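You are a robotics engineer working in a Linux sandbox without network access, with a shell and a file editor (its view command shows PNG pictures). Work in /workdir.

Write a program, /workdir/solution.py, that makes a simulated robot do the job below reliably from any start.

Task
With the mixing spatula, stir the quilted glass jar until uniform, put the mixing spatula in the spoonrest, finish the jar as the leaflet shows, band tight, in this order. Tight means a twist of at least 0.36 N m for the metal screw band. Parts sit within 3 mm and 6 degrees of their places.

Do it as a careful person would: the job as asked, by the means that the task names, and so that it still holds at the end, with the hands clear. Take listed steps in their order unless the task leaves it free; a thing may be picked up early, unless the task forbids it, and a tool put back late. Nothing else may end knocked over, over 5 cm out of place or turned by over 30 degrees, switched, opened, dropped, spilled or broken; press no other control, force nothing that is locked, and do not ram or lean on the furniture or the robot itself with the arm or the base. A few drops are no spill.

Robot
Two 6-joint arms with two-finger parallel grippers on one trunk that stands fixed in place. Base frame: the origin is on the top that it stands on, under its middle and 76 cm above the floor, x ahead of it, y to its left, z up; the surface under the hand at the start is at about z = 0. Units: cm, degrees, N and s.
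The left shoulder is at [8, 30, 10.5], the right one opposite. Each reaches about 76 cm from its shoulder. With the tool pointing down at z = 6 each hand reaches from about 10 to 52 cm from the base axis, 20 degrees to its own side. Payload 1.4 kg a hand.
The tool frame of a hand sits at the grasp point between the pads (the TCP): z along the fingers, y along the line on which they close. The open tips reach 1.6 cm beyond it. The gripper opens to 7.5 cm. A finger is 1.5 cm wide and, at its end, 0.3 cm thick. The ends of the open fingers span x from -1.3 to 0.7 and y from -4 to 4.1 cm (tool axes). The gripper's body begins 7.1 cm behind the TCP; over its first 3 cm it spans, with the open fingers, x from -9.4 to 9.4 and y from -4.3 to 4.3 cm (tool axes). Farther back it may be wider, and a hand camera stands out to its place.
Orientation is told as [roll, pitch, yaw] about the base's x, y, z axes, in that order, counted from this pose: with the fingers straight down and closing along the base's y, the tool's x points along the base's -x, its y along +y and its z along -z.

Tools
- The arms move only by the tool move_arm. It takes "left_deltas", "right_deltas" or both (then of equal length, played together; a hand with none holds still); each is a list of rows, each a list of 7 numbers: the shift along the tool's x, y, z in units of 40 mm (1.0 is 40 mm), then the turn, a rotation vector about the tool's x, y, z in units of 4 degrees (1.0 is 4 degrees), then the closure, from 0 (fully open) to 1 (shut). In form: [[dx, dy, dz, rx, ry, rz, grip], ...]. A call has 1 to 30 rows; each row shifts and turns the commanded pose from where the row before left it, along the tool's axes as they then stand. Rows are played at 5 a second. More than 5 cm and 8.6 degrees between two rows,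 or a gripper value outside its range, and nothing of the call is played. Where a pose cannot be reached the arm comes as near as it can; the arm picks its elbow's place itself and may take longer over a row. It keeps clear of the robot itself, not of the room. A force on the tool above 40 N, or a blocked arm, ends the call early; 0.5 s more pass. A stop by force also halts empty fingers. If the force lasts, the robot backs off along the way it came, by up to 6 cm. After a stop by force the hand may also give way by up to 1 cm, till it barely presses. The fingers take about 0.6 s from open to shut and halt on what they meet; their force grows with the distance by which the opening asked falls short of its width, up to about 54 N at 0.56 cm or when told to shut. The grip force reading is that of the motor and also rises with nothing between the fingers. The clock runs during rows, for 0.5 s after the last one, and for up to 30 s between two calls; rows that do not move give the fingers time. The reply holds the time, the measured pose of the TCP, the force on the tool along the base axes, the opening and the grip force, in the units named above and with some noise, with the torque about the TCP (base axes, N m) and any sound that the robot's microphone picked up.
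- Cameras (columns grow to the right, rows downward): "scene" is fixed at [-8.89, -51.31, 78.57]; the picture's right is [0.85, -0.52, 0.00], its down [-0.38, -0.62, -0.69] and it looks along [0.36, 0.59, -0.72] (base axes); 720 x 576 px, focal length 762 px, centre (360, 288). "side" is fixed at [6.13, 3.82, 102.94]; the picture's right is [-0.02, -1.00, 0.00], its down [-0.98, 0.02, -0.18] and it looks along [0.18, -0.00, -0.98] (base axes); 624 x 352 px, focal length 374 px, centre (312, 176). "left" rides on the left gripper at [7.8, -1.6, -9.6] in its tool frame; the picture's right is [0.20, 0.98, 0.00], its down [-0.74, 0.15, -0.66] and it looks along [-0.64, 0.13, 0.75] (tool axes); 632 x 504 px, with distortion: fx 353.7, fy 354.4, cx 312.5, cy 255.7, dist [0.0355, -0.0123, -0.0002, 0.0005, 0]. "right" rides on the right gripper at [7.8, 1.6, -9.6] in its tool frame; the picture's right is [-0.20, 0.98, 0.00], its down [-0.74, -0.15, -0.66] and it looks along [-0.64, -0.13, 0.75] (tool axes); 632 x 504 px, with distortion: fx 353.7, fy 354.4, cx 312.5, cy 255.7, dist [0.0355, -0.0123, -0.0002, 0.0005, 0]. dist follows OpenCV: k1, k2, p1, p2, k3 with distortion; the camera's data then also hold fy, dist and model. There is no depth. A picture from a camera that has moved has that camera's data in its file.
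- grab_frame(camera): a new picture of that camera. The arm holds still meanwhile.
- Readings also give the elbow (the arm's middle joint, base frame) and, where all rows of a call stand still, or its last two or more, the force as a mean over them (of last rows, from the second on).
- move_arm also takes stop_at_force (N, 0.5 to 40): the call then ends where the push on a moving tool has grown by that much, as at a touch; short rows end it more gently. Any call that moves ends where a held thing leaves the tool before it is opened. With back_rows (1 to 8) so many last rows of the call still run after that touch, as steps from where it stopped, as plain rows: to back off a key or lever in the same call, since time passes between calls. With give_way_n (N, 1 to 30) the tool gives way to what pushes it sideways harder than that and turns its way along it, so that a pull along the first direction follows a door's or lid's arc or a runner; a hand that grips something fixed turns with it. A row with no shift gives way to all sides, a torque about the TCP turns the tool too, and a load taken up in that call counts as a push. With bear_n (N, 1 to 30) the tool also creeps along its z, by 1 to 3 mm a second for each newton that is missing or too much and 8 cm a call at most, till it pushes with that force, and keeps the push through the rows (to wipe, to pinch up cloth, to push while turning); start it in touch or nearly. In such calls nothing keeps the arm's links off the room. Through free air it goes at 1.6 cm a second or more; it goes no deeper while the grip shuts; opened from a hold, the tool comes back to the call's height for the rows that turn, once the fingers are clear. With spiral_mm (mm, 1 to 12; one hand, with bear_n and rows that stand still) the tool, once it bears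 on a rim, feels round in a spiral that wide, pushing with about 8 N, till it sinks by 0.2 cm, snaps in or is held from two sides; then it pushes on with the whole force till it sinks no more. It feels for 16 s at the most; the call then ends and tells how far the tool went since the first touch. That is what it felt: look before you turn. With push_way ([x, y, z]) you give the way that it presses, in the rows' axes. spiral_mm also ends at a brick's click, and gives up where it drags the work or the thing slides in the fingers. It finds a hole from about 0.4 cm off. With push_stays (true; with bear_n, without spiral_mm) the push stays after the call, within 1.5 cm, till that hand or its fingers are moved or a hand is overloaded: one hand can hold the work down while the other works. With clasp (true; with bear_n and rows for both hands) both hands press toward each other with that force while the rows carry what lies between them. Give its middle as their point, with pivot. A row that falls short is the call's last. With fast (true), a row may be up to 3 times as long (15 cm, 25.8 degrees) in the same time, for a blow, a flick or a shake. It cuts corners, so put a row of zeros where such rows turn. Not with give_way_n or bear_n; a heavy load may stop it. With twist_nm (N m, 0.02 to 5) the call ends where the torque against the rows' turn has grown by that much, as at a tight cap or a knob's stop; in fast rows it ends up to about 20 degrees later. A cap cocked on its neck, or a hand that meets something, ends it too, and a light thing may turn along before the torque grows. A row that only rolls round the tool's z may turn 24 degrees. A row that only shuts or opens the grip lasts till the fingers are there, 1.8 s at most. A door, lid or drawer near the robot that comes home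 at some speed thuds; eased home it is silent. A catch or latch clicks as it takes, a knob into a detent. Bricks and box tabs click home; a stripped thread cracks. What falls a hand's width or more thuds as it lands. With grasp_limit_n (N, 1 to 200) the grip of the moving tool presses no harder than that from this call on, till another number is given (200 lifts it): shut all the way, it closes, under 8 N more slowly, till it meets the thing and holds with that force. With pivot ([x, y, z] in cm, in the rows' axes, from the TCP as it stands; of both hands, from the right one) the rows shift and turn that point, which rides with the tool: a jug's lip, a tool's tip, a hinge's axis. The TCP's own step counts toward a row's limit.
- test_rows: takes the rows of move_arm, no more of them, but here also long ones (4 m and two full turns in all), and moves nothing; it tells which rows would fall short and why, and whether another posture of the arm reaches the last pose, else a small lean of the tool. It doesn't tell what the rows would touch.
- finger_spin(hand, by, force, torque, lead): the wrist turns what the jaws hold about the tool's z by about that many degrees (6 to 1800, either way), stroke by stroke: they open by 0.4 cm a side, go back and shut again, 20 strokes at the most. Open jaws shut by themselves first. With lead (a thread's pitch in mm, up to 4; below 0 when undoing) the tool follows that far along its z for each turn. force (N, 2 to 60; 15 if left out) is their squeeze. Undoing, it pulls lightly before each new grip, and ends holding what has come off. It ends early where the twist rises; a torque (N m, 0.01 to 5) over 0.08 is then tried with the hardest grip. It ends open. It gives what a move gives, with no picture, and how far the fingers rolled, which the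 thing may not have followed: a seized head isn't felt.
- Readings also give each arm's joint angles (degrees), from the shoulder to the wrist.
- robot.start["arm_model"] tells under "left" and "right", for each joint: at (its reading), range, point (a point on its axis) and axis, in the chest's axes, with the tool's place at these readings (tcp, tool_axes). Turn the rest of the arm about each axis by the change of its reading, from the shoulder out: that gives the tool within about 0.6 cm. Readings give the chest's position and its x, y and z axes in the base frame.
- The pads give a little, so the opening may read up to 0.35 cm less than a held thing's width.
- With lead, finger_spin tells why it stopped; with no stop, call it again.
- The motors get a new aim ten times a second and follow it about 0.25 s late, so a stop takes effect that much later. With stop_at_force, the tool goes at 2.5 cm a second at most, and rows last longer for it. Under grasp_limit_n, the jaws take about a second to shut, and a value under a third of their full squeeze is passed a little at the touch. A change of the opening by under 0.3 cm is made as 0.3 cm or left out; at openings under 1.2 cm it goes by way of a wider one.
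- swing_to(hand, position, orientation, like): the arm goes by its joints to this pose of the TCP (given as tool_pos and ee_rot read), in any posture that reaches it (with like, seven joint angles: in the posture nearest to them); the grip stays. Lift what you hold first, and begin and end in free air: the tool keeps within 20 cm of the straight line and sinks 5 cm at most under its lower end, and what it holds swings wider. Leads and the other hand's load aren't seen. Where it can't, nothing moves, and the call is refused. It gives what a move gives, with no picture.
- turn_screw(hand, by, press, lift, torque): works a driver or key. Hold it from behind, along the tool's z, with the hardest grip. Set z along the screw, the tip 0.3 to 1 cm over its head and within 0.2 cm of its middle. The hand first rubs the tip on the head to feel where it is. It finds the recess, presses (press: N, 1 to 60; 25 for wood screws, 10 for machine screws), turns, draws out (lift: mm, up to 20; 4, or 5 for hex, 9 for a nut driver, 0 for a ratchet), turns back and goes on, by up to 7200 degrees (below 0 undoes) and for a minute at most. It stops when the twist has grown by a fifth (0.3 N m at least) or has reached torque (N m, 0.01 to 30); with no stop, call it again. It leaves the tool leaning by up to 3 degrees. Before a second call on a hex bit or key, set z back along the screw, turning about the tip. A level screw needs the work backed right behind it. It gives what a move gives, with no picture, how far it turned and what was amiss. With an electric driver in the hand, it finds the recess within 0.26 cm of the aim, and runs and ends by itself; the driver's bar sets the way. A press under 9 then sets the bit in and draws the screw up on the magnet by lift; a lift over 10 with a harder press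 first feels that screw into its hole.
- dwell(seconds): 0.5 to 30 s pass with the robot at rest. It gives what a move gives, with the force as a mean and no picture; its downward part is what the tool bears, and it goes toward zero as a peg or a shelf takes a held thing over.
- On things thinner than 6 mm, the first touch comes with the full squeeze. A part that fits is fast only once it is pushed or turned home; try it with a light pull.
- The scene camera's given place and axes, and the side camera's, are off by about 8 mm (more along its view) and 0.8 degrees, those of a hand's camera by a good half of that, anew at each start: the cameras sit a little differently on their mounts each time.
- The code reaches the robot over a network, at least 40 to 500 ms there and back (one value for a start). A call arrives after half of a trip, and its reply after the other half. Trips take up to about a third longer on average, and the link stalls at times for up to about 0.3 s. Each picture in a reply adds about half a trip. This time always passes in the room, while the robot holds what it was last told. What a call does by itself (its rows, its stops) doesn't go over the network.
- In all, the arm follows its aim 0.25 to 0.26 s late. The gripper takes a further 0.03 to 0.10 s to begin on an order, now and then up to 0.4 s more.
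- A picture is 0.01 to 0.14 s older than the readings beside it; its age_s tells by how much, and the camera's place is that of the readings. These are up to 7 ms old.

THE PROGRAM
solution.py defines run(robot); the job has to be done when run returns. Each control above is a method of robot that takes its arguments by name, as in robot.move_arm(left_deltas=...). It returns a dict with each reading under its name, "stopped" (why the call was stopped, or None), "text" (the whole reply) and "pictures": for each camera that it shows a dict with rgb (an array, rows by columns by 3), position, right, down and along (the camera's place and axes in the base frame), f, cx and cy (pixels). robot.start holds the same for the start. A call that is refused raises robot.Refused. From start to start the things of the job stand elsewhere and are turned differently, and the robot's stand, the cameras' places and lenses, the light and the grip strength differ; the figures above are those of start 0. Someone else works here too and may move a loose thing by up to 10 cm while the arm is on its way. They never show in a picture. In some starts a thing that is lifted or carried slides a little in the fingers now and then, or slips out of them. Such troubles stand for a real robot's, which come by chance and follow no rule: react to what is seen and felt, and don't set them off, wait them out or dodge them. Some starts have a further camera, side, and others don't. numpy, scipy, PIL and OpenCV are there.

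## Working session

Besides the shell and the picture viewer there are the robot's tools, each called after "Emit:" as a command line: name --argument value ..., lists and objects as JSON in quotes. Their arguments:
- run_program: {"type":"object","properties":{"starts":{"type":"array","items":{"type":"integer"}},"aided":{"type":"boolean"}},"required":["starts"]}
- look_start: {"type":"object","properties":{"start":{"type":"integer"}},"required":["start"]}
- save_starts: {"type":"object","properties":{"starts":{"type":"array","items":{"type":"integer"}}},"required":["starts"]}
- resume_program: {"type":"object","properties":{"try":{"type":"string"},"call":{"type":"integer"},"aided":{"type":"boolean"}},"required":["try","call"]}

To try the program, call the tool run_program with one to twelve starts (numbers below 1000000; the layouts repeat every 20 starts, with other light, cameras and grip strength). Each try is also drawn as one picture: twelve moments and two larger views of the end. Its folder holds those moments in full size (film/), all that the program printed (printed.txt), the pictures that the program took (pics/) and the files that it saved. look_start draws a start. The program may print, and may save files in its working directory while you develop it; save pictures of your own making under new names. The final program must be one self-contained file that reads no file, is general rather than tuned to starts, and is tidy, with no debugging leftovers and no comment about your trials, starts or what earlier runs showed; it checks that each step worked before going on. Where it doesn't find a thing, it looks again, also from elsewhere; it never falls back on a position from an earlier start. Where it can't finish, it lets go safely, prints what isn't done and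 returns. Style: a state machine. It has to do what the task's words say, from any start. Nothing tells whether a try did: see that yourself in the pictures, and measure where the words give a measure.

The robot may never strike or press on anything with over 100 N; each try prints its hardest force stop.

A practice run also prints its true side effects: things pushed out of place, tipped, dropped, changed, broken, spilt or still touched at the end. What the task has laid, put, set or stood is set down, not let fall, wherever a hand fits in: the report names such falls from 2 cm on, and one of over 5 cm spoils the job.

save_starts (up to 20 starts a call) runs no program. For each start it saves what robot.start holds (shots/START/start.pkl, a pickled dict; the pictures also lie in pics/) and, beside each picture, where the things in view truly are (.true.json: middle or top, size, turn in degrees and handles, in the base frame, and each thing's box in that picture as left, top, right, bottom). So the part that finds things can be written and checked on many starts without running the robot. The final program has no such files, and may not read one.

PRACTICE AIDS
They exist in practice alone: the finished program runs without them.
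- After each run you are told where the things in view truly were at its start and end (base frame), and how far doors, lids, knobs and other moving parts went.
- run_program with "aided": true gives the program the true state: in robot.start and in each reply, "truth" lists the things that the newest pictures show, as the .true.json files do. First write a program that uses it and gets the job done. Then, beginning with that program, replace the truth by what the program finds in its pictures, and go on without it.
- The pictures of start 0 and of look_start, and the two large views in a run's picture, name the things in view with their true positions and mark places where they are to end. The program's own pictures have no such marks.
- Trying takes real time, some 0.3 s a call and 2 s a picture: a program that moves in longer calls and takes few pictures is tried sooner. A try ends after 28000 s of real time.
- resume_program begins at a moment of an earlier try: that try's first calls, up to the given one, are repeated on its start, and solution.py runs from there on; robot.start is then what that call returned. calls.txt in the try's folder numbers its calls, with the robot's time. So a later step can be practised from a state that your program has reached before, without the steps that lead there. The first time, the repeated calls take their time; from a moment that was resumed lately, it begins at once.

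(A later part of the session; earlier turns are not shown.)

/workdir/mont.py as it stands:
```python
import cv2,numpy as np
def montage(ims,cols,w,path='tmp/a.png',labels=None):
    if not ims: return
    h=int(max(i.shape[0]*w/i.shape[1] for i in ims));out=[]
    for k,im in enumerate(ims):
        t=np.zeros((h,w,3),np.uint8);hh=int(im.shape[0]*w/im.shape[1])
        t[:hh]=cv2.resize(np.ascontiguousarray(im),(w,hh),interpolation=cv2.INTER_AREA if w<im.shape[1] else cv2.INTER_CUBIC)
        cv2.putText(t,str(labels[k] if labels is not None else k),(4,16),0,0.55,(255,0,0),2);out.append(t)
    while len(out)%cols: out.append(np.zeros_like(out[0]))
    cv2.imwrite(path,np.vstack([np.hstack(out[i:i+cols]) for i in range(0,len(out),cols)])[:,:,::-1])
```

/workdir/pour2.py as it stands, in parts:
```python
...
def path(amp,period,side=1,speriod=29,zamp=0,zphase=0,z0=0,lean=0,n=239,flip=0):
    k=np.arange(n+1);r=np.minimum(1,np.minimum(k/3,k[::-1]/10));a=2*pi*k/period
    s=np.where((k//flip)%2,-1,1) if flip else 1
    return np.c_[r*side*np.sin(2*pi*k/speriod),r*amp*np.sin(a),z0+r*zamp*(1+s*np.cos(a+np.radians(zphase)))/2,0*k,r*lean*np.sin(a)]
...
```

Emit:
run_program --starts '[84,85,86,87,88,89,90,91,92,93,94,95]'

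```text
start 84: the program ran to its end; ended at 1032 s after 507 calls; force stops 0; side effects: none; picture: runs/070_start84/film.png
truly, at the start (base frame, cm): mixing spatula middle [27.0, -16.6, 0.3], turned -18.0 degrees; quilted glass jar middle [31.1, 5.1, 5.1], turned -90.0 degrees; spoonrest inside top [42.0, -7.5, 0.4], turned -90.0 degrees; flat metal lid middle [21.3, 15.0, 2.1], turned -87.0 degrees; round scrub label middle [43.4, 30.4, 3.9], turned -90.0 degrees; jar collar middle [42.2, 12.1, 1.7], turned -90.0 degrees; small wooden scoop middle [46.6, 24.0, 4.5], turned -90.0 degrees; essential oil vial middle [46.6, 18.5, 3.6], turned -90.0 degrees; metal screw band middle [28.5, 24.9, 0.8], turned -60.0 degrees; jar finishing board middle [43.0, 19.5, 2.0], turned -90.0 degrees; lid middle [33.5, 41.5, 7.5], turned -80.0 degrees; vanilla cap middle [26.0, 34.5, 9.8], turned -78.0 degrees; medium measuring spoon middle [30.9, -25.0, 0.6], turned 7.0 degrees; small measuring spoon middle [29.1, -29.9, 0.5], turned -2.0 degrees; lavender oil bottle middle [33.5, 41.5, 4.0], turned -80.0 degrees; vanilla extract bottle middle [26.0, 34.5, 5.1], turned -78.0 degrees
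truly, at the end (base frame, cm): mixing spatula middle [41.8, -7.7, 0.7], turned 90.0 degrees; quilted glass jar middle [31.4, 5.5, 5.1], turned -92.0 degrees; spoonrest inside top [42.0, -7.5, 0.4], turned -90.0 degrees; flat metal lid middle [31.5, 5.5, 10.2], turned -87.0 degrees; round scrub label middle [31.5, 5.5, 10.4], turned -89.0 degrees; jar collar middle [31.4, 5.5, 10.0], turned -89.0 degrees; small wooden scoop middle [31.4, 0.7, 10.2], turned -89.0 degrees; essential oil vial middle [31.4, 10.4, 9.8], turned -92.0 degrees; metal screw band middle [31.4, 5.5, 9.7], turned 113.0 degrees; vanilla cap middle [26.0, 34.5, 9.8], turned -78.0 degrees; vanilla extract bottle middle [26.0, 34.5, 5.1], turned -78.0 degrees; lid middle [33.5, 41.5, 7.5], turned -80.0 degrees; small measuring spoon middle [29.1, -29.9, 0.5], turned -2.0 degrees; medium measuring spoon middle [30.9, -25.0, 0.6], turned 7.0 degrees; lavender oil bottle middle [33.5, 41.5, 4.0], turned -80.0 degrees; lid middle [30.0, 48.5, 7.5], turned -105.0 degrees
truly, parts that move: kitchen scale tare button slides from 0 (shut) to 2 (open) mm: -0 at the start, -0 to -0 on the way, -0 at the end
The jar is finished.

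start 85: the program ran to its end; ended at 1076 s after 503 calls; force stops 0; side effects: none; picture: runs/070_start85/film.png
truly, at the start (base frame, cm): mixing spatula middle [17.8, -17.6, 0.3], turned -2.0 degrees; quilted glass jar middle [31.1, 5.1, 5.1], turned -90.0 degrees; spoonrest inside top [42.0, -7.5, 0.4], turned -90.0 degrees; flat metal lid middle [24.4, 15.5, 2.1], turned -77.0 degrees; round scrub label middle [43.4, 30.4, 3.9], turned -90.0 degrees; jar collar middle [42.2, 12.1, 1.7], turned -90.0 degrees; small wooden scoop middle [46.6, 24.0, 4.5], turned -90.0 degrees; essential oil vial middle [46.6, 18.5, 3.6], turned -90.0 degrees; metal screw band middle [28.5, 24.9, 0.8], turned -60.0 degrees; jar finishing board middle [43.0, 19.5, 2.0], turned -90.0 degrees; lid middle [33.5, 41.5, 7.5], turned -80.0 degrees; vanilla cap middle [26.0, 34.5, 9.8], turned -78.0 degrees; medium measuring spoon middle [30.9, -25.0, 0.6], turned 7.0 degrees; small measuring spoon middle [29.1, -29.9, 0.5], turned -2.0 degrees; lavender oil bottle middle [33.5, 41.5, 4.0], turned -80.0 degrees; vanilla extract bottle middle [26.0, 34.5, 5.1], turned -78.0 degrees
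truly, at the end (base frame, cm): mixing spatula middle [41.5, -7.9, 0.7], turned 91.0 degrees; quilted glass jar middle [31.6, 5.4, 5.1], turned -91.0 degrees; spoonrest inside top [42.0, -7.5, 0.4], turned -90.0 degrees; flat metal lid middle [31.6, 5.4, 10.2], turned -74.0 degrees; round scrub label middle [31.6, 5.4, 10.4], turned -92.0 degrees; jar collar middle [31.5, 5.4, 10.0], turned -91.0 degrees; small wooden scoop middle [31.4, 0.6, 10.2], turned -91.0 degrees; essential oil vial middle [31.6, 10.3, 9.8], turned -89.0 degrees; metal screw band middle [31.6, 5.4, 9.7], turned 104.0 degrees; vanilla cap middle [26.0, 34.5, 9.8], turned -78.0 degrees; vanilla extract bottle middle [26.0, 34.5, 5.1], turned -78.0 degrees; lid middle [33.5, 41.5, 7.5], turned -80.0 degrees; small measuring spoon middle [29.1, -29.9, 0.5], turned -2.0 degrees; medium measuring spoon middle [30.9, -25.0, 0.6], turned 7.0 degrees; lavender oil bottle middle [33.5, 41.5, 4.0], turned -80.0 degrees; lid middle [30.0, 48.5, 7.5], turned -105.0 degrees
truly, parts that move: kitchen scale tare button slides from 0 (shut) to 2 (open) mm: -0 at the start, -0 to -0 on the way, -0 at the end
  the spatula is no longer where it was
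The jar is finished.

start 86: the program ran to its end; ended at 1021 s after 476 calls; force stops 0; side effects: none; picture: runs/070_start86/film.png
truly, at the start (base frame, cm): mixing spatula middle [26.5, -16.3, 0.3], turned -25.0 degrees; quilted glass jar middle [31.1, 5.1, 5.1], turned -90.0 degrees; spoonrest inside top [42.0, -7.5, 0.4], turned -90.0 degrees; flat metal lid middle [23.9, 15.5, 2.1], turned -83.0 degrees; round scrub label middle [43.4, 30.4, 3.9], turned -90.0 degrees; jar collar middle [42.2, 12.1, 1.7], turned -90.0 degrees; small wooden scoop middle [46.6, 24.0, 4.5], turned -90.0 degrees; essential oil vial middle [46.6, 18.5, 3.6], turned -90.0 degrees; metal screw band middle [28.5, 24.9, 0.8], turned -60.0 degrees; jar finishing board middle [43.0, 19.5, 2.0], turned -90.0 degrees; lid middle [33.5, 41.5, 7.5], turned -80.0 degrees; vanilla cap middle [26.0, 34.5, 9.8], turned -78.0 degrees; medium measuring spoon middle [30.9, -25.0, 0.6], turned 7.0 degrees; small measuring spoon middle [29.1, -29.9, 0.5], turned -2.0 degrees; lavender oil bottle middle [33.5, 41.5, 4.0], turned -80.0 degrees; vanilla extract bottle middle [26.0, 34.5, 5.1], turned -78.0 degrees
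truly, at the end (base frame, cm): mixing spatula middle [41.4, -7.3, 0.7], turned 92.0 degrees; quilted glass jar middle [31.2, 5.6, 5.1], turned -87.0 degrees; spoonrest inside top [42.0, -7.5, 0.4], turned -90.0 degrees; flat metal lid middle [31.2, 5.6, 10.2], turned -78.0 degrees; round scrub label middle [31.2, 5.7, 10.4], turned -96.0 degrees; jar collar middle [31.2, 5.6, 10.0], turned -92.0 degrees; small wooden scoop middle [31.0, 0.7, 10.2], turned -92.0 degrees; essential oil vial middle [31.4, 10.5, 9.8], turned -90.0 degrees; metal screw band middle [31.2, 5.6, 9.7], turned 106.0 degrees; vanilla cap middle [26.0, 34.5, 9.8], turned -78.0 degrees; vanilla extract bottle middle [26.0, 34.5, 5.1], turned -78.0 degrees; lid middle [33.5, 41.5, 7.5], turned -80.0 degrees; small measuring spoon middle [29.1, -29.9, 0.5], turned -2.0 degrees; medium measuring spoon middle [30.9, -25.0, 0.6], turned 7.0 degrees; lavender oil bottle middle [33.5, 41.5, 4.0], turned -80.0 degrees; lid middle [30.0, 48.5, 7.5], turned -105.0 degrees
truly, parts that move: kitchen scale tare button slides from 0 (shut) to 2 (open) mm: -0 at the start, -0 to -0 on the way, -0 at the end
The jar is finished.

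start 87: the program ran to its end; ended at 1001 s after 479 calls; force stops 0; side effects: none; picture: runs/070_start87/film.png
truly, at the start (base frame, cm): mixing spatula middle [19.8, -16.6, 0.3], turned -2.0 degrees; quilted glass jar middle [31.1, 5.1, 5.1], turned -90.0 degrees; spoonrest inside top [42.0, -7.5, 0.4], turned -90.0 degrees; flat metal lid middle [25.3, 15.3, 2.1], turned -90.0 degrees; round scrub label middle [43.1, 29.9, 3.9], turned -91.0 degrees; jar collar middle [41.7, 11.6, 1.7], turned -91.0 degrees; small wooden scoop middle [46.2, 23.4, 4.5], turned -91.0 degrees; essential oil vial middle [46.2, 17.9, 3.6], turned -91.0 degrees; metal screw band middle [28.5, 24.9, 0.8], turned -60.0 degrees; jar finishing board middle [42.6, 19.0, 2.0], turned -91.0 degrees; lid middle [33.5, 41.5, 7.5], turned -80.0 degrees; vanilla cap middle [26.0, 34.5, 9.8], turned -78.0 degrees; medium measuring spoon middle [30.9, -25.0, 0.6], turned 7.0 degrees; small measuring spoon middle [29.1, -29.9, 0.5], turned -2.0 degrees; lavender oil bottle middle [33.5, 41.5, 4.0], turned -80.0 degrees; vanilla extract bottle middle [26.0, 34.5, 5.1], turned -78.0 degrees
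truly, at the end (base frame, cm): mixing spatula middle [42.0, -7.4, 0.7], turned 92.0 degrees; quilted glass jar middle [31.3, 5.1, 5.1], turned -92.0 degrees; spoonrest inside top [42.0, -7.5, 0.4], turned -90.0 degrees; flat metal lid middle [31.3, 5.2, 10.2], turned -73.0 degrees; round scrub label middle [31.2, 5.2, 10.4], turned -82.0 degrees; jar collar middle [31.3, 5.1, 10.0], turned -92.0 degrees; small wooden scoop middle [31.1, 0.2, 10.1], turned -92.0 degrees; essential oil vial middle [31.4, 9.9, 9.8], turned -91.0 degrees; metal screw band middle [31.3, 5.1, 9.7], turned -60.0 degrees; vanilla cap middle [26.0, 34.5, 9.8], turned -78.0 degrees; vanilla extract bottle middle [26.0, 34.5, 5.1], turned -78.0 degrees; lid middle [33.5, 41.5, 7.5], turned -80.0 degrees; small measuring spoon middle [29.1, -29.9, 0.5], turned -2.0 degrees; medium measuring spoon middle [30.9, -25.0, 0.6], turned 7.0 degrees; lavender oil bottle middle [33.5, 41.5, 4.0], turned -80.0 degrees; lid middle [30.0, 48.5, 7.5], turned -105.0 degrees
truly, parts that move: kitchen scale tare button slides from 0 (shut) to 2 (open) mm: -0 at the start, -0 to -0 on the way, -0 at the end
The jar is finished.

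start 88: the program ran to its end; ended at 1033 s after 499 calls; force stops 0; side effects: none; picture: runs/070_start88/film.png
truly, at the start (base frame, cm): mixing spatula middle [24.7, -13.4, 0.3], turned -8.0 degrees; quilted glass jar middle [31.1, 5.1, 5.1], turned -90.0 degrees; spoonrest inside top [42.0, -7.5, 0.4], turned -90.0 degrees; flat metal lid middle [26.0, 14.8, 2.1], turned -86.0 degrees; round scrub label middle [42.6, 30.9, 3.9], turned -88.0 degrees; jar collar middle [41.9, 12.6, 1.7], turned -88.0 degrees; small wooden scoop middle [46.0, 24.6, 4.5], turned -88.0 degrees; essential oil vial middle [46.1, 19.1, 3.6], turned -88.0 degrees; metal screw band middle [28.5, 24.9, 0.8], turned -60.0 degrees; jar finishing board middle [42.5, 20.0, 2.0], turned -88.0 degrees; lid middle [33.5, 41.5, 7.5], turned -80.0 degrees; vanilla cap middle [26.0, 34.5, 9.8], turned -78.0 degrees; medium measuring spoon middle [30.9, -25.0, 0.6], turned 7.0 degrees; small measuring spoon middle [29.1, -29.9, 0.5], turned -2.0 degrees; lavender oil bottle middle [33.5, 41.5, 4.0], turned -80.0 degrees; vanilla extract bottle middle [26.0, 34.5, 5.1], turned -78.0 degrees
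truly, at the end (base frame, cm): mixing spatula middle [41.9, -7.2, 0.7], turned 89.0 degrees; quilted glass jar middle [31.8, 5.3, 5.1], turned -90.0 degrees; spoonrest inside top [42.0, -7.5, 0.4], turned -90.0 degrees; flat metal lid middle [31.8, 5.4, 10.2], turned -93.0 degrees; round scrub label middle [31.9, 5.3, 10.4], turned -89.0 degrees; jar collar middle [31.8, 5.3, 10.0], turned -90.0 degrees; small wooden scoop middle [31.8, 0.4, 10.2], turned -90.0 degrees; essential oil vial middle [31.8, 10.1, 9.8], turned -89.0 degrees; metal screw band middle [31.8, 5.3, 9.7], turned 114.0 degrees; vanilla cap middle [26.0, 34.5, 9.8], turned -78.0 degrees; vanilla extract bottle middle [26.0, 34.5, 5.1], turned -78.0 degrees; lid middle [33.5, 41.5, 7.5], turned -80.0 degrees; small measuring spoon middle [29.1, -29.9, 0.5], turned -2.0 degrees; medium measuring spoon middle [30.9, -25.0, 0.6], turned 7.0 degrees; lavender oil bottle middle [33.5, 41.5, 4.0], turned -80.0 degrees; lid middle [30.0, 48.5, 7.5], turned -105.0 degrees
truly, parts that move: kitchen scale tare button slides from 0 (shut) to 2 (open) mm: -0 at the start, -0 to -0 on the way, -0 at the end
The jar is finished.

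start 89: the program ran to its end; ended at 1025 s after 507 calls; force stops 1, the hardest at 40 N; side effects: none; picture: runs/070_start89/film.png
truly, at the start (base frame, cm): mixing spatula middle [25.7, -17.6, 0.3], turned -17.0 degrees; quilted glass jar middle [31.1, 5.1, 5.1], turned -90.0 degrees; spoonrest inside top [42.0, -7.5, 0.4], turned -90.0 degrees; flat metal lid middle [21.8, 13.7, 2.1], turned -98.0 degrees; round scrub label middle [43.2, 30.0, 3.9], turned -90.0 degrees; jar collar middle [42.0, 11.7, 1.7], turned -90.0 degrees; small wooden scoop middle [46.4, 23.6, 4.5], turned -90.0 degrees; essential oil vial middle [46.4, 18.1, 3.6], turned -90.0 degrees; metal screw band middle [28.5, 24.9, 0.8], turned -60.0 degrees; jar finishing board middle [42.8, 19.1, 2.0], turned -90.0 degrees; lid middle [33.5, 41.5, 7.5], turned -80.0 degrees; vanilla cap middle [26.0, 34.5, 9.8], turned -78.0 degrees; medium measuring spoon middle [30.9, -25.0, 0.6], turned 7.0 degrees; small measuring spoon middle [29.1, -29.9, 0.5], turned -2.0 degrees; lavender oil bottle middle [33.5, 41.5, 4.0], turned -80.0 degrees; vanilla extract bottle middle [26.0, 34.5, 5.1], turned -78.0 degrees
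truly, at the end (base frame, cm): mixing spatula middle [42.0, -7.0, 0.7], turned 91.0 degrees; quilted glass jar middle [31.4, 5.6, 5.1], turned -88.0 degrees; spoonrest inside top [42.0, -7.5, 0.4], turned -90.0 degrees; flat metal lid middle [31.4, 5.6, 10.2], turned 6.0 degrees; round scrub label middle [31.4, 5.6, 10.4], turned -86.0 degrees; jar collar middle [31.3, 5.6, 10.0], turned -88.0 degrees; small wooden scoop middle [31.5, 0.7, 10.2], turned -88.0 degrees; essential oil vial middle [31.1, 10.4, 9.8], turned -91.0 degrees; metal screw band middle [31.4, 5.6, 9.7], turned -44.0 degrees; vanilla cap middle [26.0, 34.5, 9.8], turned -78.0 degrees; vanilla extract bottle middle [26.0, 34.5, 5.1], turned -78.0 degrees; lid middle [33.5, 41.5, 7.5], turned -80.0 degrees; small measuring spoon middle [29.1, -29.9, 0.5], turned -2.0 degrees; medium measuring spoon middle [30.9, -25.0, 0.6], turned 7.0 degrees; lavender oil bottle middle [33.5, 41.5, 4.0], turned -80.0 degrees; lid middle [30.0, 48.5, 7.5], turned -105.0 degrees
truly, parts that move: kitchen scale tare button slides from 0 (shut) to 2 (open) mm: -0 at the start, -0 to -0 on the way, -0 at the end
  the spatula is no longer where it was
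  the left arm stopped: stopped in row 11 (left hand): the force on the tool passed its limit at 40 N (the readings are from after the stop); the commanded pose is now the measured one
The jar is finished.

start 90: the program ran to its end; ended at 957 s after 481 calls; force stops 0; side effects: none; picture: runs/070_start90/film.png
truly, at the start (base frame, cm): mixing spatula middle [16.6, -14.0, 0.3], turned 7.0 degrees; quilted glass jar middle [31.1, 5.1, 5.1], turned -90.0 degrees; spoonrest inside top [42.0, -7.5, 0.4], turned -90.0 degrees; flat metal lid middle [24.9, 15.5, 2.1], turned -89.0 degrees; round scrub label middle [43.4, 30.4, 3.9], turned -90.0 degrees; jar collar middle [42.2, 12.1, 1.7], turned -90.0 degrees; small wooden scoop middle [46.6, 24.0, 4.5], turned -90.0 degrees; essential oil vial middle [46.6, 18.5, 3.6], turned -90.0 degrees; metal screw band middle [28.5, 24.9, 0.8], turned -60.0 degrees; jar finishing board middle [43.0, 19.5, 2.0], turned -90.0 degrees; lid middle [33.5, 41.5, 7.5], turned -80.0 degrees; vanilla cap middle [26.0, 34.5, 9.8], turned -78.0 degrees; medium measuring spoon middle [30.9, -25.0, 0.6], turned 7.0 degrees; small measuring spoon middle [29.1, -29.9, 0.5], turned -2.0 degrees; lavender oil bottle middle [33.5, 41.5, 4.0], turned -80.0 degrees; vanilla extract bottle middle [26.0, 34.5, 5.1], turned -78.0 degrees
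truly, at the end (base frame, cm): mixing spatula middle [42.1, -7.5, 0.7], turned 91.0 degrees; quilted glass jar middle [31.5, 5.6, 5.1], turned -92.0 degrees; spoonrest inside top [42.0, -7.5, 0.4], turned -90.0 degrees; flat metal lid middle [31.4, 5.5, 10.2], turned -94.0 degrees; round scrub label middle [31.5, 5.5, 10.4], turned -89.0 degrees; jar collar middle [31.5, 5.5, 10.0], turned -91.0 degrees; small wooden scoop middle [31.4, 0.7, 10.1], turned -91.0 degrees; essential oil vial middle [31.5, 10.4, 9.8], turned -91.0 degrees; metal screw band middle [31.5, 5.6, 9.7], turned 9.0 degrees; vanilla cap middle [26.0, 34.5, 9.8], turned -78.0 degrees; vanilla extract bottle middle [26.0, 34.5, 5.1], turned -78.0 degrees; lid middle [33.5, 41.5, 7.5], turned -80.0 degrees; small measuring spoon middle [29.1, -29.9, 0.5], turned -2.0 degrees; medium measuring spoon middle [30.9, -25.0, 0.6], turned 7.0 degrees; lavender oil bottle middle [33.5, 41.5, 4.0], turned -80.0 degrees; lid middle [30.0, 48.5, 7.5], turned -105.0 degrees
truly, parts that move: kitchen scale tare button slides from 0 (shut) to 2 (open) mm: -0 at the start, -0 to -0 on the way, -0 at the end
  the left arm stopped: out of reach
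The jar is finished.

start 91: the program ran to its end; ended at 1005 s after 500 calls; force stops 0; side effects: none; picture: runs/070_start91/film.png
truly, at the start (base frame, cm): mixing spatula middle [24.7, -19.0, 0.3], turned 3.0 degrees; quilted glass jar middle [31.1, 5.1, 5.1], turned -90.0 degrees; spoonrest inside top [42.0, -7.5, 0.4], turned -90.0 degrees; flat metal lid middle [20.4, 13.9, 2.1], turned -101.0 degrees; round scrub label middle [43.4, 30.4, 3.9], turned -90.0 degrees; jar collar middle [42.2, 12.1, 1.7], turned -90.0 degrees; small wooden scoop middle [46.6, 24.0, 4.5], turned -90.0 degrees; essential oil vial middle [46.6, 18.5, 3.6], turned -90.0 degrees; metal screw band middle [28.5, 24.9, 0.8], turned -60.0 degrees; jar finishing board middle [43.0, 19.5, 2.0], turned -90.0 degrees; lid middle [33.5, 41.5, 7.5], turned -80.0 degrees; vanilla cap middle [26.0, 34.5, 9.8], turned -78.0 degrees; medium measuring spoon middle [30.9, -25.0, 0.6], turned 7.0 degrees; small measuring spoon middle [29.1, -29.9, 0.5], turned -2.0 degrees; lavender oil bottle middle [33.5, 41.5, 4.0], turned -80.0 degrees; vanilla extract bottle middle [26.0, 34.5, 5.1], turned -78.0 degrees
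truly, at the end (base frame, cm): mixing spatula middle [41.8, -8.0, 0.7], turned 89.0 degrees; quilted glass jar middle [31.3, 5.7, 5.1], turned -90.0 degrees; spoonrest inside top [42.0, -7.5, 0.4], turned -90.0 degrees; flat metal lid middle [31.2, 5.6, 10.2], turned 4.0 degrees; round scrub label middle [31.2, 5.6, 10.4], turned -95.0 degrees; jar collar middle [31.3, 5.6, 10.0], turned -91.0 degrees; small wooden scoop middle [31.2, 0.7, 10.2], turned -91.0 degrees; essential oil vial middle [31.3, 10.4, 9.8], turned -88.0 degrees; metal screw band middle [31.3, 5.7, 9.7], turned 33.0 degrees; vanilla cap middle [26.0, 34.5, 9.8], turned -78.0 degrees; vanilla extract bottle middle [26.0, 34.5, 5.1], turned -78.0 degrees; lid middle [33.5, 41.5, 7.5], turned -80.0 degrees; small measuring spoon middle [29.1, -29.9, 0.5], turned -2.0 degrees; lavender oil bottle middle [33.5, 41.5, 4.0], turned -80.0 degrees; medium measuring spoon middle [30.9, -25.0, 0.6], turned 7.0 degrees; lid middle [30.0, 48.5, 7.5], turned -105.0 degrees
truly, parts that move: kitchen scale tare button slides from 0 (shut) to 2 (open) mm: -0 at the start, -0 to -0 on the way, -0 at the end
The jar is finished.

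start 92: the program ran to its end; ended at 958 s after 477 calls; force stops 0; side effects: none; picture: runs/070_start92/film.png
truly, at the start (base frame, cm): mixing spatula middle [15.8, -14.9, 0.3], turned 12.0 degrees; quilted glass jar middle [31.1, 5.1, 5.1], turned -90.0 degrees; spoonrest inside top [42.0, -7.5, 0.4], turned -90.0 degrees; flat metal lid middle [21.3, 14.4, 2.1], turned -111.0 degrees; round scrub label middle [43.4, 30.4, 3.9], turned -90.0 degrees; jar collar middle [42.2, 12.1, 1.7], turned -90.0 degrees; small wooden scoop middle [46.6, 24.0, 4.5], turned -90.0 degrees; essential oil vial middle [46.6, 18.5, 3.6], turned -90.0 degrees; metal screw band middle [28.5, 24.9, 0.8], turned -60.0 degrees; jar finishing board middle [43.0, 19.5, 2.0], turned -90.0 degrees; lid middle [33.5, 41.5, 7.5], turned -80.0 degrees; vanilla cap middle [26.0, 34.5, 9.8], turned -78.0 degrees; medium measuring spoon middle [30.9, -25.0, 0.6], turned 7.0 degrees; lavender oil bottle middle [33.5, 41.5, 4.0], turned -80.0 degrees; small measuring spoon middle [29.1, -29.9, 0.5], turned -2.0 degrees; vanilla extract bottle middle [26.0, 34.5, 5.1], turned -78.0 degrees
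truly, at the end (base frame, cm): mixing spatula middle [41.7, -8.7, 0.7], turned 90.0 degrees; quilted glass jar middle [31.4, 5.5, 5.1], turned -93.0 degrees; spoonrest inside top [42.0, -7.5, 0.4], turned -90.0 degrees; flat metal lid middle [31.4, 5.6, 10.2], turned -129.0 degrees; round scrub label middle [31.4, 5.6, 10.4], turned -99.0 degrees; jar collar middle [31.4, 5.5, 10.0], turned -90.0 degrees; small wooden scoop middle [31.3, 0.6, 10.1], turned -90.0 degrees; essential oil vial middle [31.4, 10.3, 9.8], turned -89.0 degrees; metal screw band middle [31.4, 5.5, 9.7], turned 102.0 degrees; vanilla cap middle [26.0, 34.5, 9.8], turned -78.0 degrees; vanilla extract bottle middle [26.0, 34.5, 5.1], turned -78.0 degrees; lid middle [33.5, 41.5, 7.5], turned -80.0 degrees; lavender oil bottle middle [33.5, 41.5, 4.0], turned -80.0 degrees; small measuring spoon middle [29.1, -29.9, 0.5], turned -2.0 degrees; medium measuring spoon middle [30.9, -25.0, 0.6], turned 7.0 degrees; lid middle [30.0, 48.5, 7.5], turned -105.0 degrees
The jar is finished.

start 93: the program ran to its end; ended at 1105 s after 498 calls; force stops 0; side effects: none; picture: runs/070_start93/film.png
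truly, at the start (base frame, cm): mixing spatula middle [25.8, -16.3, 0.3], turned 2.0 degrees; quilted glass jar middle [31.1, 5.1, 5.1], turned -90.0 degrees; spoonrest inside top [42.0, -7.5, 0.4], turned -90.0 degrees; flat metal lid middle [25.6, 14.4, 2.1], turned -93.0 degrees; round scrub label middle [43.4, 30.4, 3.9], turned -90.0 degrees; jar collar middle [42.2, 12.1, 1.7], turned -90.0 degrees; small wooden scoop middle [46.6, 24.0, 4.5], turned -90.0 degrees; essential oil vial middle [46.6, 18.5, 3.6], turned -90.0 degrees; metal screw band middle [28.5, 24.9, 0.8], turned -60.0 degrees; jar finishing board middle [43.0, 19.5, 2.0], turned -90.0 degrees; lid middle [33.5, 41.5, 7.5], turned -80.0 degrees; vanilla cap middle [26.0, 34.5, 9.8], turned -78.0 degrees; medium measuring spoon middle [30.9, -25.0, 0.6], turned 7.0 degrees; lavender oil bottle middle [33.5, 41.5, 4.0], turned -80.0 degrees; small measuring spoon middle [29.1, -29.9, 0.5], turned -2.0 degrees; vanilla extract bottle middle [26.0, 34.5, 5.1], turned -78.0 degrees
truly, at the end (base frame, cm): mixing spatula middle [42.2, -7.5, 0.7], turned 90.0 degrees; quilted glass jar middle [31.5, 5.5, 5.1], turned -89.0 degrees; spoonrest inside top [42.0, -7.5, 0.4], turned -90.0 degrees; flat metal lid middle [31.4, 5.5, 10.2], turned -114.0 degrees; round scrub label middle [31.4, 5.4, 10.4], turned -85.0 degrees; jar collar middle [31.5, 5.4, 10.0], turned -88.0 degrees; small wooden scoop middle [31.6, 0.6, 10.2], turned -88.0 degrees; essential oil vial middle [31.2, 10.3, 9.8], turned -91.0 degrees; metal screw band middle [31.5, 5.5, 9.7], turned 11.0 degrees; vanilla cap middle [26.0, 34.5, 9.8], turned -78.0 degrees; vanilla extract bottle middle [26.0, 34.5, 5.1], turned -78.0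 degrees; lid middle [33.5, 41.5, 7.5], turned -80.0 degrees; small measuring spoon middle [29.1, -29.9, 0.5], turned -2.0 degrees; medium measuring spoon middle [30.9, -25.0, 0.6], turned 7.0 degrees; lavender oil bottle middle [33.5, 41.5, 4.0], turned -80.0 degrees; lid middle [30.0, 48.5, 7.5], turned -105.0 degrees
truly, parts that move: kitchen scale tare button slides from 0 (shut) to 2 (open) mm: -0 at the start, -0 to -0 on the way, -0 at the end
The jar is finished.

start 94: the program ran to its end; ended at 1193 s after 548 calls; force stops 0; side effects: none; picture: runs/070_start94/film.png
truly, at the start (base frame, cm): mixing spatula middle [14.2, -15.1, 0.3], turned 22.0 degrees; quilted glass jar middle [31.1, 5.1, 5.1], turned -90.0 degrees; spoonrest inside top [42.0, -7.5, 0.4], turned -90.0 degrees; flat metal lid middle [20.1, 19.4, 2.1], turned -91.0 degrees; round scrub label middle [43.4, 30.4, 3.9], turned -90.0 degrees; jar collar middle [42.2, 12.1, 1.7], turned -90.0 degrees; small wooden scoop middle [46.6, 24.0, 4.5], turned -90.0 degrees; essential oil vial middle [46.6, 18.5, 3.6], turned -90.0 degrees; metal screw band middle [28.5, 24.9, 0.8], turned -60.0 degrees; jar finishing board middle [43.0, 19.5, 2.0], turned -90.0 degrees; lid middle [33.5, 41.5, 7.5], turned -80.0 degrees; vanilla cap middle [26.0, 34.5, 9.8], turned -78.0 degrees; medium measuring spoon middle [30.9, -25.0, 0.6], turned 7.0 degrees; small measuring spoon middle [29.1, -29.9, 0.5], turned -2.0 degrees; lavender oil bottle middle [33.5, 41.5, 4.0], turned -80.0 degrees; vanilla extract bottle middle [26.0, 34.5, 5.1], turned -78.0 degrees
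truly, at the end (base frame, cm): mixing spatula middle [41.8, -7.6, 0.7], turned 90.0 degrees; quilted glass jar middle [31.3, 5.4, 5.1], turned -91.0 degrees; spoonrest inside top [42.0, -7.5, 0.4], turned -90.0 degrees; flat metal lid middle [31.3, 5.5, 10.2], turned 23.0 degrees; round scrub label middle [31.3, 5.4, 10.4], turned -89.0 degrees; jar collar middle [31.3, 5.3, 10.0], turned -90.0 degrees; small wooden scoop middle [31.3, 0.5, 10.2], turned -90.0 degrees; essential oil vial middle [31.3, 10.2, 9.8], turned -91.0 degrees; metal screw band middle [31.3, 5.4, 9.7], turned 24.0 degrees; vanilla cap middle [26.0, 34.5, 9.8], turned -78.0 degrees; vanilla extract bottle middle [26.0, 34.5, 5.1], turned -78.0 degrees; lid middle [33.5, 41.5, 7.5], turned -80.0 degrees; small measuring spoon middle [29.1, -29.9, 0.5], turned -2.0 degrees; medium measuring spoon middle [30.9, -25.0, 0.6], turned 7.0 degrees; lavender oil bottle middle [33.5, 41.5, 4.0], turned -80.0 degrees; lid middle [30.0, 48.5, 7.5], turned -105.0 degrees
truly, parts that move: kitchen scale tare button slides from 0 (shut) to 2 (open) mm: -0 at the start, -0 to -0 on the way, -0 at the end
  the spatula is no longer where it was
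The jar is finished.

start 95: the program ran to its end; ended at 1129 s after 517 calls; force stops 0; side effects: none; picture: runs/070_start95/film.png
truly, at the start (base frame, cm): mixing spatula middle [22.6, -16.6, 0.3], turned -19.0 degrees; quilted glass jar middle [31.1, 5.1, 5.1], turned -90.0 degrees; spoonrest inside top [42.0, -7.5, 0.4], turned -90.0 degrees; flat metal lid middle [25.3, 14.9, 2.1], turned -106.0 degrees; round scrub label middle [43.4, 30.4, 3.9], turned -90.0 degrees; jar collar middle [42.2, 12.1, 1.7], turned -90.0 degrees; small wooden scoop middle [46.6, 24.0, 4.5], turned -90.0 degrees; essential oil vial middle [46.6, 18.5, 3.6], turned -90.0 degrees; metal screw band middle [28.5, 24.9, 0.8], turned -60.0 degrees; jar finishing board middle [43.0, 19.5, 2.0], turned -90.0 degrees; lid middle [33.5, 41.5, 7.5], turned -80.0 degrees; vanilla cap middle [26.0, 34.5, 9.8], turned -78.0 degrees; medium measuring spoon middle [30.9, -25.0, 0.6], turned 7.0 degrees; small measuring spoon middle [29.1, -29.9, 0.5], turned -2.0 degrees; lavender oil bottle middle [33.5, 41.5, 4.0], turned -80.0 degrees; vanilla extract bottle middle [26.0, 34.5, 5.1], turned -78.0 degrees
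truly, at the end (base frame, cm): mixing spatula middle [41.9, -7.3, 0.7], turned 89.0 degrees; quilted glass jar middle [31.3, 5.7, 5.1], turned -91.0 degrees; spoonrest inside top [42.0, -7.5, 0.4], turned -90.0 degrees; flat metal lid middle [31.3, 5.6, 10.2], turned -110.0 degrees; round scrub label middle [31.3, 5.6, 10.4], turned -94.0 degrees; jar collar middle [31.3, 5.6, 10.0], turned -93.0 degrees; small wooden scoop middle [31.1, 0.8, 10.2], turned -92.0 degrees; essential oil vial middle [31.5, 10.5, 9.8], turned -91.0 degrees; metal screw band middle [31.3, 5.7, 9.7], turned 40.0 degrees; vanilla cap middle [26.0, 34.5, 9.8], turned -78.0 degrees; vanilla extract bottle middle [26.0, 34.5, 5.1], turned -78.0 degrees; lid middle [33.5, 41.5, 7.5], turned -80.0 degrees; small measuring spoon middle [29.1, -29.9, 0.5], turned -2.0 degrees; medium measuring spoon middle [30.9, -25.0, 0.6], turned 7.0 degrees; lavender oil bottle middle [33.5, 41.5, 4.0], turned -80.0 degrees; lid middle [30.0, 48.5, 7.5], turned -105.0 degrees
The jar is finished.
```

```bash
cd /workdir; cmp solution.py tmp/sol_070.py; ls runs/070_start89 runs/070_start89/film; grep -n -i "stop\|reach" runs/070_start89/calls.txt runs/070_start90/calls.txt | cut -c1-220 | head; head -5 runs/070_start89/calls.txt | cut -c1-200
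```

```text
runs/070_start89:
calls.txt
film
film.png
pics
printed.txt
solution.py

runs/070_start89/film:
00_0s.png
01_41s.png
02_62s.png
03_123s.png
04_177s.png
05_252s.png
06_315s.png
07_440s.png
08_609s.png
09_794s.png
10_881s.png
11_1025s.png
1 0.8 s swing_to
2 3.8 s move_arm
3 4.7 s swing_to
4 7.5 s move_arm
5 9.7 s move_arm
```

View /workdir/runs/070_start89/film.png

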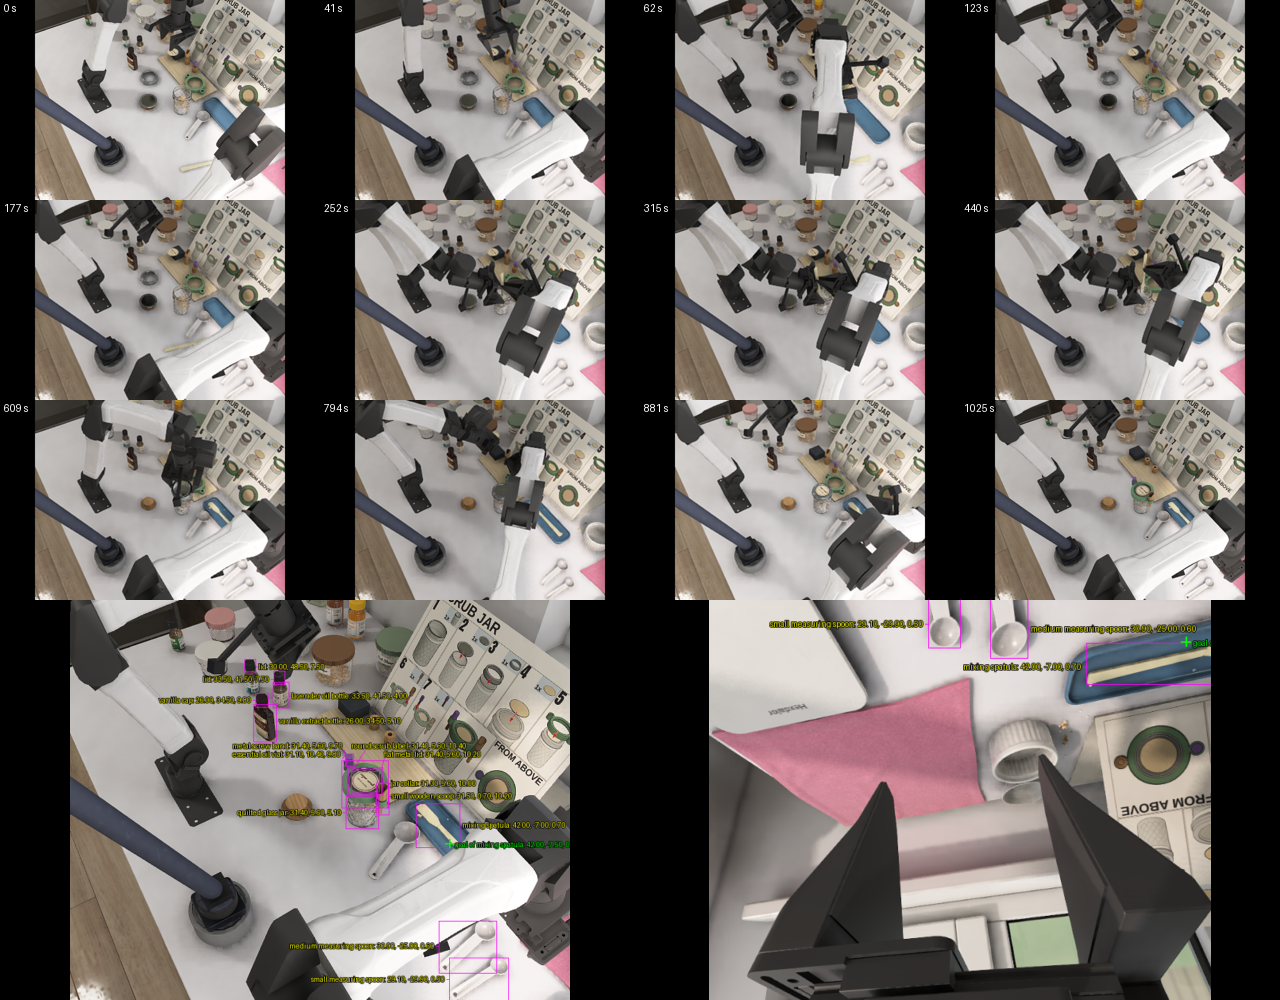

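```bash
cd /workdir && for s in 89 90; do echo == $s; grep -n "swing_to\|dwell" runs/070_start$s/calls.txt | cut -d: -f2 | tr '\n' ';'; echo; done; awk '{printf "%s:%s ",$1,substr($4,1,1)}' runs/070_start89/calls.txt | tr ' ' '\n' | sed -n 250,400p | tr '\n' ' '; echo; ls runs/070_start89/pics | grep png | tail -62 | tr '\n' ' '
```

```text
== 89
1 0.8 s swing_to;3 4.7 s swing_to;69 129.7 s swing_to;71 132.4 s swing_to;205 497.8 s swing_to;206 498.6 s swing_to;208 501.3 s swing_to;364 792.2 s dwell;
== 90
1 0.8 s swing_to;3 4.6 s swing_to;315 671.0 s swing_to;316 671.8 s swing_to;318 674.3 s swing_to;342 734.6 s dwell;
250:m 251:m 252:m 253:m 254:m 255:m 256:m 257:g 258:t 259:m 260:m 261:g 262:m 263:g 264:m 265:m 266:m 267:m 268:m 269:m 270:g 271:m 272:m 273:m 274:m 275:m 276:m 277:m 278:m 279:m 280:m 281:g 282:m 283:m 284:g 285:m 286:m 287:m 288:m 289:m 290:m 291:m 292:m 293:m 294:m 295:m 296:m 297:m 298:m 299:m 300:m 301:m 302:m 303:m 304:m 305:m 306:m 307:m 308:m 309:m 310:m 311:m 312:m 313:m 314:m 315:m 316:m 317:m 318:m 319:m 320:m 321:m 322:m 323:m 324:m 325:m 326:m 327:m 328:m 329:m 330:m 331:m 332:m 333:m 334:m 335:m 336:m 337:m 338:m 339:m 340:m 341:m 342:m 343:m 344:m 345:m 346:m 347:m 348:m 349:m 350:m 351:m 352:m 353:m 354:m 355:m 356:m 357:m 358:m 359:m 360:g 361:m 362:m 363:m 364:d 365:m 366:m 367:m 368:g 369:m 370:m 371:m 372:g 373:m 374:g 375:g 376:m 377:g 378:g 379:m 380:g 381:g 382:m 383:m 384:m 385:m 386:m 387:m 388:m 389:m 390:m 391:m 392:m 393:m 394:m 395:m 396:m 397:m 398:m 399:m 400:m 
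128_left.png 135_left.png 147_left.png 155_left.png 160_left.png 162_left.png 169_left.png 180_left.png 188_left.png 193_left.png 195_left.png 201_left.png 213_left.png 220_left.png 226_right.png 236_right.png 239_left.png 242_left.png 252_left.png 254_left.png 264_left.png 275_left.png 278_left.png 288_left.png 290_left.png 300_left.png 304_left.png 306_left.png 313_left.png 325_left.png 328_right.png 408_left.png 417_left.png 421_right.png 423_left.png 424_right.png 426_left.png 427_right.png 429_left.png 430_right.png 466_right.png 469_left.png 471_left.png 478_left.png 488_left.png 496_left.png 499_left.png 501_left.png 509_left.png 510_right.png 514_left.png 515_right.png 522_left.png 525_left.png 527_left.png 537_left.png 538_right.png 542_left.png 543_right.png 550_left.png 551_right.png 558_left.png 
```

```bash
cd /workdir && sed -n 172,222p runs/070_start89/calls.txt | awk '{printf "%s:%s:%s ",$1,$2,substr($4,1,1)}'; echo; echo; sed -n 262,342p runs/070_start90/calls.txt | awk '{printf "%s:%s:%s ",$1,$2,substr($4,1,1)}'; echo; python - <<'E'
import sys;sys.path.insert(0,'/workdir')
from dev import *
P='runs/070_start89/pics/'
ims=[cv2.imread(P+n+'.png')[:,:,::-1] for n in('169_left','180_left','188_left','193_left','195_left','201_left','213_left','220_left')]
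montage([cv2.resize(i,(400,400)) for i in ims],4,400)
E
grep -n "out of reach" -B12 -A6 runs/059_start30/log.txt | cut -c1-260 | tail -26
```

```text
172:431.2:m 173:437.8:m 174:440.0:m 175:440.1:g 176:442.2:m 177:443.5:m 178:445.1:m 179:445.9:m 180:448.9:m 181:455.7:m 182:455.8:g 183:460.5:m 184:460.6:t 185:467.3:m 186:469.9:m 187:470.0:g 188:472.3:m 189:473.5:m 190:474.7:m 191:475.9:m 192:479.6:m 193:481.2:m 194:482.6:m 195:483.8:m 196:485.4:m 197:485.5:g 198:486.0:t 199:491.0:m 200:491.1:g 201:493.0:m 202:493.1:g 203:494.2:m 204:496.9:m 205:497.8:s 206:498.6:s 207:500.5:m 208:501.3:s 209:502.9:m 210:503.2:t 211:506.9:m 212:507.0:g 213:508.9:m 214:509.0:g 215:510.2:m 216:511.5:m 217:512.9:m 218:516.1:m 219:517.8:m 220:519.6:m 221:524.7:m 222:530.0:m 

262:583.5:m 263:585.2:m 264:587.0:m 265:588.8:m 266:590.5:m 267:592.3:m 268:594.1:m 269:595.6:m 270:596.6:m 271:598.1:m 272:600.9:m 273:602.7:m 274:604.2:m 275:606.0:m 276:607.8:m 277:609.6:m 278:611.3:m 279:612.9:m 280:613.8:m 281:615.4:m 282:618.2:m 283:620.0:m 284:621.5:m 285:623.3:m 286:625.1:m 287:626.8:m 288:628.6:m 289:630.2:m 290:631.1:m 291:632.7:m 292:635.5:m 293:637.2:m 294:638.8:m 295:640.6:m 296:642.4:m 297:644.1:m 298:645.9:m 299:647.4:m 300:648.4:m 301:650.0:m 302:652.9:m 303:654.7:m 304:656.3:m 305:658.0:m 306:659.8:m 307:661.0:m 308:662.1:m 309:663.3:m 310:664.5:m 311:665.8:m 312:666.9:m 313:668.1:m 314:670.3:m 315:671.0:s 316:671.8:s 317:673.6:m 318:674.3:s 319:675.5:m 320:677.3:m 321:683.1:m 322:683.1:g 323:688.0:m 324:691.7:m 325:691.8:g 326:693.4:m 327:695.2:m 328:696.7:m 329:698.1:m 330:699.2:m 331:701.4:m 332:707.0:m 333:713.8:m 334:717.3:m 335:719.1:m 336:723.3:m 337:726.0:m 338:726.1:g 339:729.7:m 340:731.9:m 341:733.5:m 342:734.6:d 
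98-   shut 237 7.16 [-1.2  0.5 -0. ]
99-   twist_band 244 0.10 [0.01 0.05 0.  ] jar -89.0 band 117.0
100-   shut 247 7.25 [-0.8 -0.2  0. ]
101-      ~ 248 jar [30.8  5.7  5.1] y-89 t1
102-      ~ 249 spatula [42.  -5.7  0.7] y87 t0
103-      ~ 251 band [30.8  5.7  9.9] y66 t1
104-   twist_band 254 0.10 [-0.14  0.02  0.  ] jar -89.0 band 55.0
105-   shut 257 7.18 [-0.8  1.1 -0. ]
106-      ~ 262 band [31.1  5.7  9.8] y19 t1
107-      ~ 263 jar [31.1  5.9  5.2] y-91 t2
108-      ~ 263 lid [31.2  5.8 10.4] y29 t2
109-      ~ 265 band [31.4  5.9  9.8] y8 t2
110:# 266 move_arm  {'left hand out of reach, approached as far as the arm can': "row 1 (row 1: the arm can't take that pose from this posture; short by 0.0 cm and 4.0 degrees)"}
111-      ~ 267 band [31.2  5.7  9.7] y9 t1
112:!! tighten the band 267 the left arm stopped: out of reach
113-      ~ 272 lid [31.   5.9 10.2] y31 t0
114-      ~ 273 spoonrest [41.5 -6.   0.4] y-88 t0
115-      ~ 273 spoonrest [41.5 -6.   0.6] y-88 t0
116-== tighten the band call 273 t 592.7 09:21:13
117-   fit 46 band  ['l275'] [30.81  5.37  8.66] y-0 t0 q0.69 d0.30 T [31.1, 5.9, 9.7] 
118-   fit 47 band  ['r278'] [31.11  5.55  8.91] y-0 t0 q0.65 d0.39 T [31.1, 5.9, 9.7] 
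```

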